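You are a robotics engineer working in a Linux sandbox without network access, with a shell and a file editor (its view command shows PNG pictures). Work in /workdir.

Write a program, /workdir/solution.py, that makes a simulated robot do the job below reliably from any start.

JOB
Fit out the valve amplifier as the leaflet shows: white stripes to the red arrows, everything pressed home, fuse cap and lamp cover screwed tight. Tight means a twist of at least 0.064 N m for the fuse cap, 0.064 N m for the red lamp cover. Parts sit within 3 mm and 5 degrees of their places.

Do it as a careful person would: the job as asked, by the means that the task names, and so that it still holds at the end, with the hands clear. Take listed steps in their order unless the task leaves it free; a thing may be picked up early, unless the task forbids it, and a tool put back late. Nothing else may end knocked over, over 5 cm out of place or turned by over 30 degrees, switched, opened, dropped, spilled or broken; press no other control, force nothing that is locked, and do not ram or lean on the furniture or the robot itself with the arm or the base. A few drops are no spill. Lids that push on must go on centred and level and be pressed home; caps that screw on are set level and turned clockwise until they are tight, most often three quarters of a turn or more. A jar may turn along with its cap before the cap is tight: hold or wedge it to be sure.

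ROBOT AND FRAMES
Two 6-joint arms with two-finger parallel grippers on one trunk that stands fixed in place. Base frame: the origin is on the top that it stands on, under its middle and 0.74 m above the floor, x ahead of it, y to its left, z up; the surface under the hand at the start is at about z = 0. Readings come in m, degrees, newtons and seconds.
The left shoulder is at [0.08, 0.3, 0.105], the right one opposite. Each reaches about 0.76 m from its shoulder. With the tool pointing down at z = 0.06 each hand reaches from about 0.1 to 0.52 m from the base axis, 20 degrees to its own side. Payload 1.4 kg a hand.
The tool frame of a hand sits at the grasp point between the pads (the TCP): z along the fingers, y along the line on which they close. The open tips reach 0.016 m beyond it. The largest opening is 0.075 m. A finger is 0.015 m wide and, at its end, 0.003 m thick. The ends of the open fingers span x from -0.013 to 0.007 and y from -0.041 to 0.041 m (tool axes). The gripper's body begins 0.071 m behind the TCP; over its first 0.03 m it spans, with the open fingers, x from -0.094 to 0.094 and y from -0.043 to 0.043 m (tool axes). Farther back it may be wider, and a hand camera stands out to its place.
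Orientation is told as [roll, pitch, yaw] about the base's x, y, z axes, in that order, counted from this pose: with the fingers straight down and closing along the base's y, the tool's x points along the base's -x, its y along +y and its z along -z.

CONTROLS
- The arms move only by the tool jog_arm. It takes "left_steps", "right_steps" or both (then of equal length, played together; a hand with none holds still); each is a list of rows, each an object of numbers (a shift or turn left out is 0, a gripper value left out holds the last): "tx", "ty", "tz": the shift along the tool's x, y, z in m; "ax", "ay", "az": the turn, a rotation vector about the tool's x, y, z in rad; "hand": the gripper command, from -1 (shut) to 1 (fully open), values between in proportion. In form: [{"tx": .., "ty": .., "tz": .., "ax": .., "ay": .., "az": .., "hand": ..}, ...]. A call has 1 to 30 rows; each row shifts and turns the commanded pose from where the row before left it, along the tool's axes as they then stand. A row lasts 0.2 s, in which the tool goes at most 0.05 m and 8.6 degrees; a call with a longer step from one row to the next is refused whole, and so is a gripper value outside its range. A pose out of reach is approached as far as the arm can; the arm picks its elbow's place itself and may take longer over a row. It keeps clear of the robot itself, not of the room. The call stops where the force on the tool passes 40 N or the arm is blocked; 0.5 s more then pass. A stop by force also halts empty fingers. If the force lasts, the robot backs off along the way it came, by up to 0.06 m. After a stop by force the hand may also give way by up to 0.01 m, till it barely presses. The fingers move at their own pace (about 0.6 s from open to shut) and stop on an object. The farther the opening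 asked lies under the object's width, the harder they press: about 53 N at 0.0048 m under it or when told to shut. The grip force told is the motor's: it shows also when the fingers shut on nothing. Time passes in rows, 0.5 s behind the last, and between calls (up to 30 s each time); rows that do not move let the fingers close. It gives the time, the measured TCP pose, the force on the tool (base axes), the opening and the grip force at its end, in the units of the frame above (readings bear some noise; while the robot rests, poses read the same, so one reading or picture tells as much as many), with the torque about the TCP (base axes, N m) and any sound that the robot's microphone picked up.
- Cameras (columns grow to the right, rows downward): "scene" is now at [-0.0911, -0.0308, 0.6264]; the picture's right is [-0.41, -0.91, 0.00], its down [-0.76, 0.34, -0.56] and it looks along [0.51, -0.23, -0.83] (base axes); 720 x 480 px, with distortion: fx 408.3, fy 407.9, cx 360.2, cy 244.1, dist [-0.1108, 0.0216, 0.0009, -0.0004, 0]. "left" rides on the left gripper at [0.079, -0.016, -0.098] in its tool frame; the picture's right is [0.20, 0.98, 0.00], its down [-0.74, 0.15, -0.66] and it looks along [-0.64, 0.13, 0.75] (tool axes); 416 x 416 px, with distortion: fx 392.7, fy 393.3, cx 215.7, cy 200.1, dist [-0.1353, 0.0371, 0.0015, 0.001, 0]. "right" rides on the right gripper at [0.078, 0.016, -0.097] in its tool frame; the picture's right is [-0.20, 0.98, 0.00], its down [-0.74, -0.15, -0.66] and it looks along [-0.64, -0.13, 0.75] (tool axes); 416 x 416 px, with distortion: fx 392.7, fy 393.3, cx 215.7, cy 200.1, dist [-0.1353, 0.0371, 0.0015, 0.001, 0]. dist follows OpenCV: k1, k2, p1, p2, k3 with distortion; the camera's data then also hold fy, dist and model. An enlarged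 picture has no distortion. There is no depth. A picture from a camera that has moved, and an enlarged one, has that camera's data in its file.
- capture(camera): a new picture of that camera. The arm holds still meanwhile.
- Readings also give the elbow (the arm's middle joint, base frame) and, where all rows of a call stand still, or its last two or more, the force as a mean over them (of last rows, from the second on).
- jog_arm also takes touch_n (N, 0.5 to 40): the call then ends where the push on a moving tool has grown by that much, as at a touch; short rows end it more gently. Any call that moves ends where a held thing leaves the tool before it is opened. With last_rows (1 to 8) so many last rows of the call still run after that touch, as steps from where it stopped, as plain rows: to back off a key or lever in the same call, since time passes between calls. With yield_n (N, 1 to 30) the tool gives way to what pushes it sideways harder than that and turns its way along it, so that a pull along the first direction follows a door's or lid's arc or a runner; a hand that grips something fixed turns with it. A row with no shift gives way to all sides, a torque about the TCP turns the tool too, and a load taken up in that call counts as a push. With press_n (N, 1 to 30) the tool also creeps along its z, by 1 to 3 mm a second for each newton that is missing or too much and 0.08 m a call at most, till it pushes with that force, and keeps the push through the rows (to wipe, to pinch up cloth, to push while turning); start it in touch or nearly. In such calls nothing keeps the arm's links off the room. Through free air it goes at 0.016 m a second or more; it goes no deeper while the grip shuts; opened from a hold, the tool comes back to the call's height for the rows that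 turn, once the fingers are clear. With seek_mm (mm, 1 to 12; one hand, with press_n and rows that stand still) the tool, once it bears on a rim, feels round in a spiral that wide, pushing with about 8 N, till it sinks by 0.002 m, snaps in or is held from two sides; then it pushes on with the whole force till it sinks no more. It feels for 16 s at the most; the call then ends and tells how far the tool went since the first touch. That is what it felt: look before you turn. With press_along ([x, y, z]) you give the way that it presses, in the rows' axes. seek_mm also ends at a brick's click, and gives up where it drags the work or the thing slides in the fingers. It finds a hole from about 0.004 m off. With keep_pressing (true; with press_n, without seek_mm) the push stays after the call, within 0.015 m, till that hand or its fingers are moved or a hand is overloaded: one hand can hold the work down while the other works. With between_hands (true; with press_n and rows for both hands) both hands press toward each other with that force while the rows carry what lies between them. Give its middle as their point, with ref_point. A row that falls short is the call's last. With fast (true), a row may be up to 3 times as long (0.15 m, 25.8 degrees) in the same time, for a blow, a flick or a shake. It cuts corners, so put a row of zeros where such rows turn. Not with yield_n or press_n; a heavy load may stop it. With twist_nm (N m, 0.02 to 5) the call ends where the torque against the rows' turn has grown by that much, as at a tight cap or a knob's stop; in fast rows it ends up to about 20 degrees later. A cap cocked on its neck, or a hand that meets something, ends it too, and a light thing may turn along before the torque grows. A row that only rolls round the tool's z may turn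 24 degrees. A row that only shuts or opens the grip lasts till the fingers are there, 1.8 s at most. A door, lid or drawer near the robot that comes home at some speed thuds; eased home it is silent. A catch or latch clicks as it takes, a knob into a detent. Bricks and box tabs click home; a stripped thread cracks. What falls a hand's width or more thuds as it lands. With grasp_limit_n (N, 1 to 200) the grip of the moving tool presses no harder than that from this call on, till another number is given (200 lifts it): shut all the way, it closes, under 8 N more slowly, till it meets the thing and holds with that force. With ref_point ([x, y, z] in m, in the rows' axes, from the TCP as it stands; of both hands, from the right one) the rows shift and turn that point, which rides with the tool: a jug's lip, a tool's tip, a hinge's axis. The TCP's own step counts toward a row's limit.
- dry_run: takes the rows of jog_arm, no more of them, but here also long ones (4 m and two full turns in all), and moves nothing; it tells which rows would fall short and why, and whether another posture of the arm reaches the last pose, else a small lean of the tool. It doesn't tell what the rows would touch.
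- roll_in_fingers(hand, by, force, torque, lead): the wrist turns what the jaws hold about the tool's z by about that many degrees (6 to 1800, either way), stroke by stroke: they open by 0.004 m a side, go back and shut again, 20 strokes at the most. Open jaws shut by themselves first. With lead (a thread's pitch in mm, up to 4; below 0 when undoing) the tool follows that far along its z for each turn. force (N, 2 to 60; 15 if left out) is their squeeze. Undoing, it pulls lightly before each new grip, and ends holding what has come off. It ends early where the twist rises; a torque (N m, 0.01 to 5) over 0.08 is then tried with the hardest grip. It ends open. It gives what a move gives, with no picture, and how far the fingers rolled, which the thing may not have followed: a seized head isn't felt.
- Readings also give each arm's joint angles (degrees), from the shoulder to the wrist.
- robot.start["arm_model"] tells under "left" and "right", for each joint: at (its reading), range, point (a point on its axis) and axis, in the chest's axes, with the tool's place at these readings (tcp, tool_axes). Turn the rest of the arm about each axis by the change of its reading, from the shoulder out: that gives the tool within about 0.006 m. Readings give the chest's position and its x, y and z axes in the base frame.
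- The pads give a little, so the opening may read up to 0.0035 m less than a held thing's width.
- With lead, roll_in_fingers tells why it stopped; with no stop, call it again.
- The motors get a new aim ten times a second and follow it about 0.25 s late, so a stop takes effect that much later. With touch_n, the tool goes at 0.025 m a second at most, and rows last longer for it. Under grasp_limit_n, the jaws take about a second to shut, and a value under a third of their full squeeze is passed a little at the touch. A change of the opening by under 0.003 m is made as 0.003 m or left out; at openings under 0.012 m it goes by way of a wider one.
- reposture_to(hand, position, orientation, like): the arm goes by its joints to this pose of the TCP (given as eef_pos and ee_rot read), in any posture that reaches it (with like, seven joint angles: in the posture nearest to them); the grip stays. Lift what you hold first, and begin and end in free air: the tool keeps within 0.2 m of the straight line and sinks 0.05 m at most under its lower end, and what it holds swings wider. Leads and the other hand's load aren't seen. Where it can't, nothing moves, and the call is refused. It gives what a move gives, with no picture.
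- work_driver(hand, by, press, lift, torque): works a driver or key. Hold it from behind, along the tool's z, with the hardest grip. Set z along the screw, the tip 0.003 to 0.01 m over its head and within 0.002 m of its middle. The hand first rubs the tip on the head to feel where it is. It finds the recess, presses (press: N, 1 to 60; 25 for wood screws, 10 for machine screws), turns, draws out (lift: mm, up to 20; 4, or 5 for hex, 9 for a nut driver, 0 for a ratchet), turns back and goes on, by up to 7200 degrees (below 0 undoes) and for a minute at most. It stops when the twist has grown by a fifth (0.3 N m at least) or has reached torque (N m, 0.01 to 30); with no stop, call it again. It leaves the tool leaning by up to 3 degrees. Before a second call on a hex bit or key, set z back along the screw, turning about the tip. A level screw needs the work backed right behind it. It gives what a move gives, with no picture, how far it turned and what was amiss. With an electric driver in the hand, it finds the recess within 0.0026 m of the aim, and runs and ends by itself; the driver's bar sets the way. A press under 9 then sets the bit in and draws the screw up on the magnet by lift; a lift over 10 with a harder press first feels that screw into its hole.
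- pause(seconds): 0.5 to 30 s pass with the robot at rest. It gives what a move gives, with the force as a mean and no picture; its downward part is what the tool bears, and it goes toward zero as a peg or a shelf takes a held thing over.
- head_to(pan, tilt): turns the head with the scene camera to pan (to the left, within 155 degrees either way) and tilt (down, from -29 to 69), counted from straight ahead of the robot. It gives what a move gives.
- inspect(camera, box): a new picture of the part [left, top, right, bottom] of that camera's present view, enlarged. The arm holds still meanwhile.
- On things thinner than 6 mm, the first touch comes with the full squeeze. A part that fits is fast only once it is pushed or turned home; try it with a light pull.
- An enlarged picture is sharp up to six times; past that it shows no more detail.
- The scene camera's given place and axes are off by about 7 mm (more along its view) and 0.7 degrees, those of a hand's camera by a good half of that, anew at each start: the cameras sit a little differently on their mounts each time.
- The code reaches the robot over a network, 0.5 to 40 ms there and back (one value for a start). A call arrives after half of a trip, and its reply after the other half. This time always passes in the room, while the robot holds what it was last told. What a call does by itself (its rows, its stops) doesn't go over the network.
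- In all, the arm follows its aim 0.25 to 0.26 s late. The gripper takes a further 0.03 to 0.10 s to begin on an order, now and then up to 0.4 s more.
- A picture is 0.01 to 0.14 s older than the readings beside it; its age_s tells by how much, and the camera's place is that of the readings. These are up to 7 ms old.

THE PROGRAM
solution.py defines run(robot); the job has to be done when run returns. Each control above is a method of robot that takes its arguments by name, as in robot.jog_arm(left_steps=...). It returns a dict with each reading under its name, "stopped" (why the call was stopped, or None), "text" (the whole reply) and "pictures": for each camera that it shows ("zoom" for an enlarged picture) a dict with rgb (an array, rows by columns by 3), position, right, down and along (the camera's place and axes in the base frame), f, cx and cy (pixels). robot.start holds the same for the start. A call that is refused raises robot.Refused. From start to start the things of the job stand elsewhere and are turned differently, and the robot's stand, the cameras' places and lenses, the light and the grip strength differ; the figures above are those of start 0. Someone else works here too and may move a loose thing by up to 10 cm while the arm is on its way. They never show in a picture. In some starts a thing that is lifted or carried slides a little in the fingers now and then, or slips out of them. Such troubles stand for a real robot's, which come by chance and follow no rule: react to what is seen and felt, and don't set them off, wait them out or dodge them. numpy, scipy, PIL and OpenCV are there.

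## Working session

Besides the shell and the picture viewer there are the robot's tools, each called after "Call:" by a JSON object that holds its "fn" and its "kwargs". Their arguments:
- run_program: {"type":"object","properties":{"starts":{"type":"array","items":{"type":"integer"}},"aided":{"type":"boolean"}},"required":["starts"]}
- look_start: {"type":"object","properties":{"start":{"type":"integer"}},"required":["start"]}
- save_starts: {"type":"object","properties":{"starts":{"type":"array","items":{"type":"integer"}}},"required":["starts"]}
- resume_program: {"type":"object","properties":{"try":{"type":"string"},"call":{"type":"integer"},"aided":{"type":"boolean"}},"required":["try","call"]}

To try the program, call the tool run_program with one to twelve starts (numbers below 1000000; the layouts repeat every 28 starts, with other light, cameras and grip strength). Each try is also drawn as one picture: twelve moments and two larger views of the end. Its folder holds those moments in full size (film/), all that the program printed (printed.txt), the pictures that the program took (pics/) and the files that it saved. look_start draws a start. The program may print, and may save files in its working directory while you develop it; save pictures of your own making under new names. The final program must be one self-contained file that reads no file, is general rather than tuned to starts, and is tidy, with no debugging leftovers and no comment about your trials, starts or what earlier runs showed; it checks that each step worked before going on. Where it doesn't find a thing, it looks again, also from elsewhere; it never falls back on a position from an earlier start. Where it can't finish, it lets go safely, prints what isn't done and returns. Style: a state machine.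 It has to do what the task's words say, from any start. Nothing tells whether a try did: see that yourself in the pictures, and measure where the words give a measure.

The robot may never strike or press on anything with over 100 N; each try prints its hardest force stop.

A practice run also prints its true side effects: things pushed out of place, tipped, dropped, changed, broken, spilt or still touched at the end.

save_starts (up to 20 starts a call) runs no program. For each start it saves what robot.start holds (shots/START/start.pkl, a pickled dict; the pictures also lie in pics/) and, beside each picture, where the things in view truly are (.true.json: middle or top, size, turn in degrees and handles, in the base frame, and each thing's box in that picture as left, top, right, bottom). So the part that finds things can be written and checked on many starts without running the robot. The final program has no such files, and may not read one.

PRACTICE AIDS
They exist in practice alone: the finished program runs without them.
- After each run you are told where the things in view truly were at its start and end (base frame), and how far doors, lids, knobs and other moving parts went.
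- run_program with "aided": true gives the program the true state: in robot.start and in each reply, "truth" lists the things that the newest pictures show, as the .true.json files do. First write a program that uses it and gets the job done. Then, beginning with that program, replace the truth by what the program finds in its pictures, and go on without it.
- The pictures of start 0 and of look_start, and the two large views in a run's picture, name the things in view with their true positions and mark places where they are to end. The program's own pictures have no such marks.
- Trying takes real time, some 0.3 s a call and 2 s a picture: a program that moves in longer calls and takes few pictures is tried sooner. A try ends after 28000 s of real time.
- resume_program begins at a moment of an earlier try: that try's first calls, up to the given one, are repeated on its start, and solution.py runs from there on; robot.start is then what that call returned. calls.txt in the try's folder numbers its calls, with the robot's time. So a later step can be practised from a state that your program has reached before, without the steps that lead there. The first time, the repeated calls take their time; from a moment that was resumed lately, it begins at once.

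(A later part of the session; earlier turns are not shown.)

```bash
cd /workdir; ls; wc -l src/*.py; ls runs | tail -20
```

```text
bak
build.sh
dev
mont.py
pics
runs
shots
solution.py
src
start0
   190 src/10_geometry.py
   331 src/20_calibration.py
   201 src/30_rig.py
   232 src/40_space.py
   308 src/50_parts.py
   398 src/60_vision.py
   157 src/65_edges.py
   298 src/70_plan.py
   291 src/80_eyes.py
   191 src/85_hands.py
   239 src/90_job.py
  2836 total
017_start20
017_start21
017_start22
017_start23
017_start24
017_start25
017_start26
017_start27
018_start0
018_start2
018_start5
018_start9
019_start0
019_start13
019_start17
019_start2
020_start0
020_start1
020_start24
020_start8
```

```bash
cd /workdir; cat src/10_geometry.py src/20_calibration.py src/30_rig.py
```

```text
"""Fits out the valve amplifier in the order of its leaflet."""
import enum
import functools
import itertools
from dataclasses import dataclass, field

import cv2
import numpy as np
from scipy.ndimage import minimum_filter1d
from scipy.sparse.csgraph import dijkstra
from scipy.spatial import ConvexHull
from scipy.spatial.transform import Rotation

# ----------------------------------------------------------------------------
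# Geometry and kinematics (metres and radians; poses are 4 x 4 matrices)
# ----------------------------------------------------------------------------

DEG, MM = np.pi / 180, 0.001
UP = np.array([0.0, 0.0, 1.0])
TOOL_DOWN = np.diag([-1.0, 1.0, -1.0])
SIDES = {"left": 1, "right": -1}
JOINT_LOW = np.array([-148, -88, 2, -88, 2, -118]) * DEG
JOINT_HIGH = np.array([173, 118, 175, 88, 178, 118]) * DEG
SHOULDER_OFFSET, UPPER_ARM, FOREARM, WRIST_DROP = 0.02, 0.264, (0.245, 0.0, 0.06), 0.074
WRIST_TO_TCP = np.array([-0.044, 0.0, -0.1663])


class Trouble(Exception):
    """A step has not worked."""


def axis_turn(axis, angle):
    """Rotation matrices about the x, y or z axis (0, 1, 2) for one angle or an array of them."""
    angle = np.asarray(angle, float)
    i, j = (axis + 1) % 3, (axis + 2) % 3
    turn = np.zeros(angle.shape + (3, 3))
    turn[..., axis, axis] = 1
    turn[..., i, i] = turn[..., j, j] = np.cos(angle)
    turn[..., j, i] = np.sin(angle)
    turn[..., i, j] = -turn[..., j, i]
    return turn


def pose(turn=np.eye(3), place=(0.0, 0.0, 0.0)):
    turn, place = np.asarray(turn), np.asarray(place)
    result = np.zeros(np.broadcast_shapes(turn.shape[:-2], place.shape[:-1]) + (4, 4))
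    result[..., :3, :3], result[..., :3, 3], result[..., 3, 3] = turn, place, 1
    return result


def spun(angle):
    return pose(axis_turn(2, angle))


def flat_pose(x, y, yaw, z=0.0):
    return pose(axis_turn(2, yaw), (x, y, z))


def inverse(frame):
    back = np.swapaxes(frame[..., :3, :3], -1, -2)
    return pose(back, -(back @ frame[..., :3, 3:])[..., 0])


def apply(frame, points):
    return np.asarray(points, float) @ np.swapaxes(frame[..., :3, :3], -1, -2) + (
        frame[..., None, :3, 3] if frame.ndim > 2 else frame[:3, 3])


def shifted(frame, shift):
    return pose(frame[..., :3, :3], frame[..., :3, 3] + shift)


def from_step(step):
    """The pose made by a shift and a rotation vector."""
    return pose(cv2.Rodrigues(np.asarray(step[3:], float))[0], step[:3])


def step_between(start, end):
    """Shift and rotation vector from one pose to another, in the axes of the first."""
    change = inverse(start) @ end
    return np.concatenate([change[..., :3, 3], Rotation.from_matrix(change[..., :3, :3]).as_rotvec()], -1)


def unit(vector):
    return vector / np.maximum(np.linalg.norm(vector, axis=-1, keepdims=True), 1e-12)


def wrap(angle):
    return (angle + np.pi) % (2 * np.pi) - np.pi


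def heading(vector):
    return np.arctan2(vector[..., 1], vector[..., 0])


def along_axis(axis, place, hint=UP):
    """A pose whose z is the axis and whose x lies toward the hint."""
    z = unit(np.asarray(axis, float))
    if abs(z @ unit(np.asarray(hint, float))) > 0.99:
        hint = np.eye(3)[np.argmin(abs(z))]
    x = unit(hint - z * (z @ hint))
    return pose(np.column_stack([x, np.cross(z, x), z]), place)


def circle(count):
    """Level unit vectors, evenly spread."""
    angles = np.arange(count) * 2 * np.pi / count
    return np.column_stack([np.cos(angles), np.sin(angles), 0 * angles])


def other_side(side):
    return "left" if side == "right" else "right"


def arm_root(side):
    return np.array([0.06, 0.3 * SIDES[side], 0.105])


def link_frames(side, joints):
    """Frames of the upper arm, forearm, wrist, wrist's end and tool."""
    sign, q = SIDES[side], np.moveaxis(np.asarray(joints), -1, 0)
    turn = axis_turn(2, -sign * q[0])
    place = arm_root(side) + turn[..., 0] * SHOULDER_OFFSET
    frames = []
    for bend, link in ((q[1], (0, 0, UPPER_ARM)), (q[2] - np.pi / 2, FOREARM), (q[3] - np.pi / 2, (0, 0, -WRIST_DROP))):
        turn = turn @ axis_turn(1, bend)
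        frames.append(pose(turn, place))
        place = place + turn @ np.array(link)
    turn = turn @ axis_turn(0, sign * (q[4] - np.pi / 2))
    frames.append(pose(turn, place))
    turn = turn @ axis_turn(2, sign * q[5])
    return frames + [pose(turn @ TOOL_DOWN, place + turn @ WRIST_TO_TCP)]


def tool_pose(side, joints):
    return link_frames(side, joints)[-1]


def joints_for(side, tool):
    """Elbow-up joint angles for tool poses; not a number where the arm is too short."""
    sign, turn = SIDES[side], tool[..., :3, :3] @ TOOL_DOWN
    wrist = tool[..., :3, 3] - turn @ WRIST_TO_TCP - arm_root(side)
    swing = heading(wrist)
    rest = axis_turn(2, -swing) @ turn
    pitch = np.arctan2(rest[..., 0, 2], rest[..., 2, 2])
    out = np.hypot(wrist[..., 0], wrist[..., 1]) - SHOULDER_OFFSET + WRIST_DROP * np.sin(pitch)
    up = wrist[..., 2] + WRIST_DROP * np.cos(pitch)
    fore = np.linalg.norm(FOREARM)
    cosine = (out ** 2 + up ** 2 - UPPER_ARM ** 2 - fore ** 2) / (2 * UPPER_ARM * fore)
    bend = np.arccos(np.where(abs(cosine) <= 1, cosine, np.nan))
    shoulder = np.arctan2(out, up) - np.arctan2(fore * np.sin(bend), UPPER_ARM + fore * cosine)
    elbow = bend + np.arctan2(FOREARM[2], FOREARM[0])
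    return np.stack([-sign * swing, shoulder, elbow, pitch + np.pi - shoulder - elbow,
                     np.pi / 2 - sign * np.arcsin(np.clip(rest[..., 1, 2], -1, 1)),
                     sign * np.arctan2(rest[..., 1, 0], rest[..., 1, 1])], -1)


def wrist_room(joints):
    """How far the wrist is from coming over the first joint's axis, where the arm loses its way."""
    q = np.moveaxis(np.asarray(joints), -1, 0)
    return (SHOULDER_OFFSET + UPPER_ARM * np.sin(q[1]) + FOREARM[0] * np.sin(q[1] + q[2]) - FOREARM[2] * np.cos(q[1] + q[2])
            + WRIST_DROP * np.sin(q[1] + q[2] + q[3]) - 0.04)


def joint_margin(joints):
    """How far a posture is from the joints' ends and from the stretched or sideways-locked arm."""
    low = np.maximum(JOINT_LOW, np.array([-148, -88, 30, -88, 12, -118]) * DEG)
    high = np.minimum(JOINT_HIGH, np.array([173, 118, 175, 88, 168, 118]) * DEG)
    return np.nan_to_num(np.minimum(joints - low, high - joints).min(-1), nan=-1.0)


def gravity_torques(side, joints):
    """Rough torque of the arm's own weight about each joint."""
    upper, fore, wrist, end, tool = link_frames(side, joints)
    places = [frame[:3, 3] for frame in (upper, fore, wrist, end)]
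    masses = [(1.3, (places[0] + places[1]) / 2), (1.0, (places[1] + places[2]) / 2),
              (0.8, (places[2] + places[3]) / 2), (0.75, places[3] + 0.07 * tool[:3, 2])]
    axes = [upper[:3, 1]] * 3 + [end[:3, 0] * SIDES[side]]
    torques = np.zeros(6)
    for k, (place, axis) in enumerate(zip(places, axes)):
        lever = sum(mass * (centre - place) for mass, centre in masses[k:])
        torques[k + 1] = 9.81 * (lever[0] * axis[1] - lever[1] * axis[0])
    return torques


def slopes(function, point, size=1e-5):
    """Value and Jacobian of a function, by differences."""
    value = function(point)
    return value, np.stack([(function(point + size * e) - value) / size for e in np.eye(len(point))], -1)


# ----------------------------------------------------------------------------
# Pictures, and the calibration of arms and cameras against the chassis
# ----------------------------------------------------------------------------

DECK_Z, SOCKET_Z = 0.0555, 0.059
FRONT_SOCKETS = [(-0.002, y) for y in (0.136, 0.074, 0.012, -0.062, -0.124)]
BACK_SOCKETS = [(0.062, y) for y in (0.096, 0.034, -0.032)]
SHAFTS = [(-0.0635, y) for y in (0.150, 0.098, 0.046, -0.006)]
PIN_HOLES = [(0.00875 * np.cos(a), 0.00875 * np.sin(a)) for a in np.arange(22.5, 360, 45) * DEG]
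DIAL_DOTS = [(0.017 * np.cos(a), 0.017 * np.sin(a)) for a in np.arange(-120, 121, 30) * DEG]
FINGERTIP = np.array([(5.6, 0.16, 15.2), (-4.7, 0.16, 15.2), (-31.7, 0.16, -12), (5.6, 7.4, -12), (5.6, 2.7, 15.2)]) * MM


class Picture:
    """A picture with its lens and the best known pose of its camera."""

    def __init__(self, camera, data):
        self.camera, self.rgb = camera, np.asarray(data["rgb"])
        self.size = np.array(self.rgb.shape[1::-1])
        self.focal = np.array([data["f"], data.get("fy", data["f"])])
        self.centre = np.array([data["cx"], data["cy"]])
        self.distortion = np.asarray(data.get("dist", np.zeros(5)), float)
        left, _, right = np.linalg.svd(np.column_stack([data["right"], data["down"], data["along"]]))
        self.told = pose(left @ right, data["position"])
        self.frame = self.told

    def project(self, points, frame=None):
        """Pixels of points; far outside of the picture for points that the camera cannot see."""
        frame = self.frame if frame is None else frame
        local = (np.asarray(points) - frame[:3, 3]) @ frame[:3, :3]
        depth = np.maximum(local[..., 2], 1e-4)
        x, y = local[..., 0] / depth, local[..., 1] / depth
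        square = x * x + y * y
        if self.distortion.any():
            k1, k2, p1, p2 = self.distortion[:4]
            gain = 1 + np.minimum(square, 2.5) * (k1 + k2 * np.minimum(square, 2.5))
            x, y = (x * gain + 2 * p1 * x * y + p2 * (square + 2 * x * x),
                    y * gain + 2 * p2 * x * y + p1 * (square + 2 * y * y))
        pixels = np.stack([x, y], -1) * self.focal + self.centre
        return np.where(((local[..., 2] > 0.01) & (square < 3))[..., None], pixels, -1e4)

    def rays(self, pixels):
        lens = np.array([[self.focal[0], 0, self.centre[0]], [0, self.focal[1], self.centre[1]], [0, 0, 1]])
        flat = cv2.undistortPointsIter(np.reshape(pixels, (-1, 1, 2)).astype(float), lens, self.distortion,
                                       None, None, (cv2.TERM_CRITERIA_COUNT, 20, 0))[:, 0]
        return np.column_stack([flat, np.ones(len(flat))]) @ self.frame[:3, :3].T

    def on_level(self, pixels, z):
        rays = self.rays(pixels)
        return self.frame[:3, 3] + rays * (z - self.frame[2, 3]) / rays[:, 2:]

    def holds(self, pixels, border=1):
        return np.all((pixels >= border) & (pixels <= self.size - 1 - border), -1)

    def scale_at(self, point):
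        """Metres for each pixel at that point."""
        return np.linalg.norm(point - self.frame[:3, 3], axis=-1) / self.focal[0]


def sample(image, pixels):
    """Image values at an array of pixels, interpolated."""
    flat = pixels.reshape(-1, 2).astype(np.float32)
    width = 1024
    padded = np.pad(flat, ((0, width - len(flat) % width), (0, 0))).reshape(-1, width, 2)
    values = cv2.remap(image, padded, None, cv2.INTER_LINEAR, borderMode=cv2.BORDER_REPLICATE)
    return values.reshape((-1,) + image.shape[2:])[:len(flat)].reshape(pixels.shape[:-1] + image.shape[2:])


def level_grid(x_range, y_range, z, step):
    x, y = np.meshgrid(np.arange(*x_range, step), np.arange(*y_range, step), indexing="ij")
    return np.stack([x, y, np.full(x.shape, z)], -1)


def peak_of(scores):
    """Best score and its place between the cells, or None where that lies on the border."""
    i, j = np.unravel_index(np.argmax(scores), scores.shape)
    if not (0 < i < scores.shape[0] - 1 and 0 < j < scores.shape[1] - 1):
        return None
    place = []
    for k, (a, b, c) in ((i, scores[i - 1:i + 2, j]), (j, scores[i, j - 1:j + 2])):
        place.append(k + 0.5 * (a - c) / min(a - 2 * b + c, -1e-9))
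    return scores[i, j], np.array(place)


def pattern(half, step, ground, discs):
    """A square drawing of discs, each given as x, y, radius and shade."""
    cells = np.arange(-round(half / step), round(half / step) + 1) * step
    drawing = np.full((len(cells), len(cells)), ground, np.float32)
    for x, y, radius, shade in discs:
        cover = np.clip((radius - np.hypot(cells[:, None] - x, cells - y)) / (1.5 * step) + 0.5, 0, 1)
        drawing += (cover * (shade - drawing)).astype(np.float32)
    return drawing


def find_pattern(picture, grey, frame, centre, drawing, step, reach, least):
    """The pixel at which a flat pattern shows that is expected round a point of the frame."""
    cells = np.arange(-(len(drawing) // 2 + round(reach / step)), len(drawing) // 2 + round(reach / step) + 1) * step
    grid = np.stack(np.broadcast_arrays(cells[:, None], cells, 0.0), -1) + centre
    pixels = picture.project(apply(frame, grid))
    patch = sample(grey, pixels)
    found = peak_of(cv2.matchTemplate(patch, drawing, cv2.TM_CCOEFF_NORMED))
    if found is None or found[0] < least or patch.std() < 6:
        return None
    pixel = picture.project(apply(frame, centre + np.append(found[1] - round(reach / step), 0) * step))
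    return pixel if picture.holds(pixel, 0.6 * step * len(drawing) / 2 / picture.scale_at(apply(frame, centre))) else None


def chassis_marks(picture, chassis, screens, reach=None):
    """Points of the chassis and their pixels: whole sockets and dials within a reach, else single holes and dots."""
    grey = picture.rgb.min(2).astype(np.float32)
    if reach:
        step = 0.0006
        socket = pattern(0.019, step, 0.5, [(0, 0, 0.0158, 1), (0, 0, 0.0042, 0), (-0.004, 0, 0.002, 0)]
                         + [(x, y, 0.0014, 0.1) for x, y in PIN_HOLES])
        dial = cv2.GaussianBlur(pattern(0.019, step, 0, [(x, y, 0.0014, 1) for x, y in DIAL_DOTS]), (0, 0), 1)
        wanted = [((x, y, SOCKET_Z), socket, 0.7) for x, y in FRONT_SOCKETS + BACK_SOCKETS]
        wanted += [((x, y, DECK_Z), dial, 0.45) for x, y in SHAFTS]
    else:
        step, reach = 0.0003, 0.0018
        hole = cv2.GaussianBlur(pattern(0.0027, step, 1, [(0, 0, 0.0014, 0)]), (0, 0), 1)
        dot = cv2.GaussianBlur(pattern(0.003, step, 0, [(0, 0, 0.001, 1)]), (0, 0), 1.3)
        wanted = [((x + u, y + v, SOCKET_Z), hole, 0.8) for x, y in FRONT_SOCKETS + BACK_SOCKETS for u, v in PIN_HOLES]
        wanted += [((x + u, y + v, DECK_Z), dot, 0.8) for x, y in SHAFTS for u, v in DIAL_DOTS]
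    points, pixels = [], []
    eye, places = picture.frame[:3, 3], apply(chassis, [centre for centre, _, _ in wanted]) + 0.002 * UP
    shows = (unit(eye - places)[:, 2] > 0.2) & picture.holds(picture.project(places), 0) & ~screens.hide(eye, places)
    for centre, drawing, least in itertools.compress(wanted, shows):
        pixel = find_pattern(picture, grey, chassis, np.array(centre), drawing, step, reach, least)
        if pixel is not None:
            points.append(centre)
            pixels.append(pixel)
    return np.reshape(points, (-1, 3)), np.reshape(pixels, (-1, 2))


class Calibration:
    """A Kalman filter over the chassis' pose, the cameras' mounts and the errors of the joints.

    Each camera also has a passing error that is forgotten as its joints move on, so that
    the latest look at the chassis counts most while the arm stays near that posture.
    """

    PASSING = {"scene": np.array([3e-4] * 3 + [0.03 * DEG] * 3), "arm": np.array([0.1, 0.06, 0.06, 0.12, 0.14, 0.1]) * DEG}
< truncated lines 334-432 >
..."""Refines the calibration from a picture of the chassis; returns how many marks agree."""
        camera = self.camera_model(picture)

        def over_chassis(state):
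            return inverse(flat_pose(*state[self.at["chassis"]])) @ camera(state)

        self.locate(picture)
        chassis, count = self.chassis, 0
        scale = picture.scale_at(chassis[:3, 3] + UP * DECK_Z)
        for search in ([reach, 0.004] if reach else []):
            points, pixels = chassis_marks(picture, chassis, screens, search)
            if len(points) < 2:
                break
            state = self.fitted(picture, over_chassis, points, pixels, max(0.0008 / scale, 0.5))[0]
            picture.frame, chassis = camera(state), flat_pose(*state[self.at["chassis"]])
        points, pixels = chassis_marks(picture, chassis, screens)
        if len(points) >= 5:
            noise = max(0.00015 / scale, 0.35)
            state, covariance, misses = self.fitted(picture, over_chassis, points, pixels, noise)
            count = int(np.sum(misses < 2.5 * noise))
            if count >= max(5, 0.6 * len(points)):
                self.state, self.covariance = state, covariance
            else:
                count = 0
        self.locate(picture)
        return count

    def take_in_fingertips(self, pictures, opening):
        """Refines a hand camera's mount from the open fingers, which are dark in all of its pictures."""
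        lens, side, half, reach = pictures[0], pictures[0].camera, 26, 14
        shade = np.minimum(np.max([picture.rgb.max(2) for picture in pictures], 0), 110).astype(np.float32)
        state, covariance = self.state, self.covariance
        for _ in range(2):
            tips, pixels = [], []
            for outline in ((FINGERTIP + (0, opening / 2, 0)) * (1, sign, 1) for sign in (-1, 1)):
                corners = lens.project(outline, self.mount(side, state))
                centre = np.round(corners[0] + (0, 15))
                drawing = np.full((8 * (2 * half + 1),) * 2, 255, np.uint8)
                cv2.fillPoly(drawing, [np.round(8 * (corners - centre + half) + 3.5).astype(np.int32)], 0)
                drawing = cv2.resize(drawing, None, fx=1 / 8, fy=1 / 8, interpolation=cv2.INTER_AREA).astype(np.float32)
                patch = cv2.getRectSubPix(shade, (2 * (half + reach) + 1,) * 2, tuple(centre))
                found = peak_of(cv2.matchTemplate(patch, drawing, cv2.TM_CCOEFF_NORMED))
                if found and found[0] > 0.85:
                    tips.append(outline[0])
                    pixels.append(corners[0] + found[1][::-1] - reach)
            if len(tips) < 2:
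                return False
            state, covariance, _ = self.fitted(lens, functools.partial(self.mount, side), np.array(tips), np.array(pixels), 0.6)
        self.state, self.covariance = state, covariance
        return True

    def take_in_level(self, picture, point, level):
        """Refines the calibration from a point that is known to lie at a level; returns the change of the camera's pose."""
        camera, before = self.camera_model(picture), inverse(picture.frame)
        height, measure = slopes(lambda state: apply(camera(state) @ before, point)[2], self.state)
        gain = self.covariance @ measure / (measure @ self.covariance @ measure + 0.0015 ** 2)
        self.state = self.state + gain * np.clip(level - height, -0.005, 0.005)
        self.covariance = self.covariance - np.outer(gain, measure @ self.covariance)
        self.locate(picture)
        return picture.frame @ before

    def fix_chassis(self):
        """From now on the chassis is where it is now thought to be, and all else is told against it."""
        index = self.at["chassis"]
        shared = self.covariance[:, index]
        self.covariance = self.covariance - shared @ np.linalg.solve(shared[index], shared.T) + 1e-14 * np.eye(len(self.state))


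def read_tool(reply, side):
    turn = Rotation.from_euler("xyz", reply[side + "_ee_rot"], degrees=True).as_matrix()
    return pose(turn @ TOOL_DOWN, reply[side + "_eef_pos"])


def find_chassis(picture):
    """The chassis' x, y and yaw from its eight white sockets in a wide picture, or None."""
    step = 0.003
    grid = level_grid((0.0, 0.8), (-0.8, 0.8), SOCKET_Z, step)
    pixels = picture.project(grid)
    grey = sample(picture.rgb.min(2).astype(np.float32), pixels) * picture.holds(pixels)
    socket = pattern(0.024, step, 0.5, [(0, 0, 0.0158, 1), (0, 0, 0.005, 0.4)])
    match = cv2.matchTemplate(np.pad(grey.astype(np.float32), len(socket) // 2), socket, cv2.TM_CCOEFF_NORMED)
    match = cv2.dilate(np.clip(np.nan_to_num(match), 0, 1), np.ones((2, 2))) ** 2
    best = (0.0, None)
    for yaw in np.arange(-45, 45.1, 1.5) * DEG:
        offsets = np.round(np.array(FRONT_SOCKETS + BACK_SOCKETS) @ axis_turn(2, yaw)[:2, :2].T / step).astype(int)
        total = sum(np.roll(match, -offset, (0, 1)) for offset in offsets)
        cell = np.unravel_index(np.argmax(total), total.shape)
        best = max(best, (total[cell], (*grid[cell][:2], yaw)), key=lambda entry: entry[0])
    return best[1] if best[0] > 2.5 else None


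# ----------------------------------------------------------------------------
# The robot, moved in true (calibrated) poses
# ----------------------------------------------------------------------------

FULL_OPENING = 0.075
ROW_SECONDS = 0.2
JOINT_LAG = 0.3 * DEG
STIFFNESS = np.array([85.0, 85.0, 85.0, 12.0, 12.0, 12.0])
ROW_KEYS = ("tx", "ty", "tz", "ax", "ay", "az")


def straight_poses(start, end, count):
    """Evenly spaced poses after the start, up to the end."""
    step = step_between(start, end)
    shares = np.arange(1, count + 1)[:, None] / count
    return start @ pose(Rotation.from_rotvec(shares * step[3:]).as_matrix(), shares * step[:3])


class Rig:
    """The arms, the head and the cameras."""

    def __init__(self, robot):
        self.robot, self.reply = robot, robot.start
        self.calibration = Calibration(robot.start)
        self.commanded = {side: read_tool(robot.start, side) for side in SIDES}
        self.lenses = {name: Picture(name, data) for name, data in robot.start["pictures"].items()}
        self.aim = {side: FULL_OPENING for side in SIDES}
        self.heard = ""

    def call(self, control, **arguments):
        try:
            reply = getattr(self.robot, control)(**arguments)
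        except self.robot.Refused as refusal:
            raise Trouble(f"{control} was refused: {refusal}") from None
        self.heard += "".join(line for line in reply["text"].splitlines() if line.startswith("heard"))
        if "left_eef_pos" in reply:
            self.reply = reply
            for side in SIDES:
                self.calibration.arm_moved(side, self.read_joints(side))
        return reply

    def read_joints(self, side):
        joints = joints_for(side, read_tool(self.reply, side))
        told = np.array(self.reply[side + "_joint angles"])[[0, 1, 3, 4, 5, 6]] * DEG
        return joints if np.all(abs(joints - told) < 1 * DEG) else told

    def joints(self, side):
        return self.calibration.true_joints(side, self.read_joints(side))

    def tool(self, side):
        return tool_pose(side, self.joints(side))

    def width(self, side):
        return self.reply[side + "_width"]

    def force(self, side):
        return np.array(self.reply[side + "_contact_force"])

    # Looking

    def turn_head(self, point):
        offset = point - self.lenses["scene"].told[:3, 3]
        tilt = np.arctan2(-offset[2], np.hypot(offset[0], offset[1]))
        self.call("head_to", pan=float(np.clip(heading(offset) / DEG, -150, 150)), tilt=float(np.clip(tilt / DEG, -25, 68)))
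        self.calibration.head_moved()
        return self.look("scene")

    def look(self, camera):
        picture = Picture(camera, self.call("capture", camera=camera)["pictures"][camera])
        self.calibration.locate(picture)
        self.lenses[camera] = picture
        return picture

    def lens(self, camera):
        """The camera as it stands now, for telling where things will show."""
        lens = self.lenses[camera]
        view = Picture.__new__(Picture)
        view.__dict__.update(lens.__dict__)
        if camera != "scene":
            view.told = read_tool(self.reply, camera) @ self.calibration.nominal_mount[camera]
        self.calibration.locate(view)
        return view

    def look_closely(self, camera, points, border=0.01):
        """An enlarged picture of these points, or None if they are out of view."""
        lens, points = self.lens(camera), np.reshape(points, (-1, 3))
        pixels = lens.project(points)
        if pixels.min() < -2000 or not lens.holds(pixels.mean(0), 4):
            return None
        half = (np.ptp(pixels, axis=0) / 2 + border / lens.scale_at(points.mean(0)))
        half = np.maximum(half, lens.size / 12)
        middle = (pixels.min(0) + pixels.max(0)) / 2
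        low, high = np.maximum(middle - half, 0), np.minimum(middle + half, lens.size - 1)
        if np.all(high - low > 0.8 * lens.size):
            return self.look(camera)
        reply = self.call("inspect", camera=camera, box=[int(round(v)) for v in (*low, *high)])
        picture = Picture(camera, reply["pictures"]["zoom"])
        self.calibration.locate(picture)
        return picture

    # Moving

    def jog(self, side, joints, opening=None, **options):
        """Runs through true postures, one for each row. The fingers narrow in the first row or widen in the last."""
        joints = np.reshape(joints, (-1, 6))
        if np.isnan(joints).any():
            raise Trouble("a pose is out of reach")
        anchors = np.unique(np.r_[np.arange(0, len(joints), 5), len(joints) - 1])
        errors = np.array([joints[k] - self.calibration.read_joints(side, joints[k]) for k in anchors])
        errors = np.column_stack([np.interp(np.arange(len(joints)), anchors, column) for column in errors.T])
        poses = tool_pose(side, np.clip(joints - errors, JOINT_LOW, JOINT_HIGH))
        steps = step_between(np.concatenate([self.commanded[side][None], poses[:-1]]), poses)
        rows = [dict(zip(ROW_KEYS, map(float, step))) for step in steps]
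        if opening is not None:
            row = rows[0 if opening < self.aim[side] else -1]
            row["hand"] = self.grip_command(side, opening)
        for first in range(0, len(rows), 30):
            reply = self.call("jog_arm", **{side + "_steps": rows[first:first + 30]}, **options)
            if reply["stopped"] or "out of reach" in reply["text"]:
                self.relax(side)
                if "twist" in (reply["stopped"] or ""):
                    return reply
                raise Trouble(f"the {side} arm did not get through its move: {reply['stopped'] or 'out of reach'}")
        self.commanded[side] = poses[-1]
        return reply

    def relax(self, side):
        """Makes the pose in which the arm stands its commanded one."""
        self.call("reposture_to", hand=side, position=self.reply[side + "_eef_pos"], orientation=self.reply[side + "_ee_rot"])
        self.commanded[side] = read_tool(self.reply, side)

    def grip_command(self, side, opening):
        self.aim[side] = float(np.clip(opening, 0, FULL_OPENING))
        return 2 * self.aim[side] / FULL_OPENING - 1

    def set_fingers(self, side, opening, squeeze=200.0):
        self.call("jog_arm", **{side + "_steps": [{"hand": self.grip_command(side, opening)}]}, grasp_limit_n=squeeze)

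    def glide(self, side, target, speed=0.08, lead=0.0):
        """Moves the tool in a straight line; the lead is added to the joints to make up for their lag."""
        start = self.tool(side)
        step = step_between(start, target)
        count = int(np.ceil(max(np.linalg.norm(step[:3]) / (speed * ROW_SECONDS), np.linalg.norm(step[3:]) / (6 * DEG), 1)))
        return self.jog(side, joints_for(side, straight_poses(start, target, count)) + lead)

    def lead_toward(self, side, target):
        """By how much the joints have to be told past a pose to get there."""
        return JOINT_LAG * np.clip((joints_for(side, target) - self.joints(side)) / JOINT_LAG, -1, 1)

    def push(self, side, point, force):
        """Bends the soft arm so that a point of the tool pushes straight down; returns the reply."""
        joints = self.joints(side)
        leverage = slopes(lambda posture: apply(tool_pose(side, posture), point), joints)[1]
        bend = leverage.T @ (-UP * force) / STIFFNESS
        told = self.calibration.true_joints(side, joints_for(side, self.commanded[side]))
        return self.jog(side, told + np.array([0.4, 0.75, 1, 1])[:, None] * (joints + bend - told))

    def ease(self, side):
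        """Takes the push off the arm."""
        told = self.calibration.true_joints(side, joints_for(side, self.commanded[side]))
        self.jog(side, np.linspace(told, self.joints(side), 3)[1:])


class Descent:
    """Brings a point of the tool exactly over a place and lowers it from there.

    Friction leaves each joint short of its aim by a steady amount if it always comes from
    the same side, so each approach starts a little higher and learns from the one before.
    """

    def __init__(self, rig, side, point, target):
        self.rig, self.side, self.point, self.target = rig, side, point, target
        run_up = joints_for(side, shifted(target, 0.007 * UP)) - joints_for(side, target)
        self.run_up = np.copysign(np.maximum(abs(run_up), 0.7 * DEG), run_up)
        self.lead = -JOINT_LAG * np.sign(self.run_up)

    def miss(self):
        return apply(self.rig.tool(self.side), self.point) - apply(self.target, self.point)

    def hover_at(self, target, tolerance):
        self.target, goal = target, joints_for(self.side, target)
        for _ in range(4):
            self.rig.jog(self.side, [goal + self.run_up] * 2 + [goal + share * self.run_up + self.lead for share in (0.4, 0)])
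            self.lead = np.clip(self.lead + goal - self.rig.joints(self.side), -4 * JOINT_LAG, 4 * JOINT_LAG)
            if np.linalg.norm(self.miss()[:2]) < tolerance:
                return

    def sink(self, depth, speed=0.02):
        """Goes down by so much; returns how far the point has stayed above that."""
        start, self.target = self.target, shifted(self.target, -depth * UP)
        poses = straight_poses(start, self.target, int(np.ceil(max(abs(depth) / (speed * ROW_SECONDS), 1))))
        self.rig.jog(self.side, joints_for(self.side, poses) + self.lead)
        return self.miss()[2]

    def feel_down(self, rim, level):
        """Lowers the point in short steps past a rim, till it is held up or at the level; returns how high it then is."""
        for stop in np.unique(np.maximum(rim - np.array([0.004, 0.009, 0.02, 0.045, 0.07]), level - 0.001))[::-1]:
            if self.sink(apply(self.target, self.point)[2] - stop, 0.02 if stop > rim - 0.01 else 0.05) > 0.0028:
                break
        return apply(self.rig.tool(self.side), self.point)[2]
```

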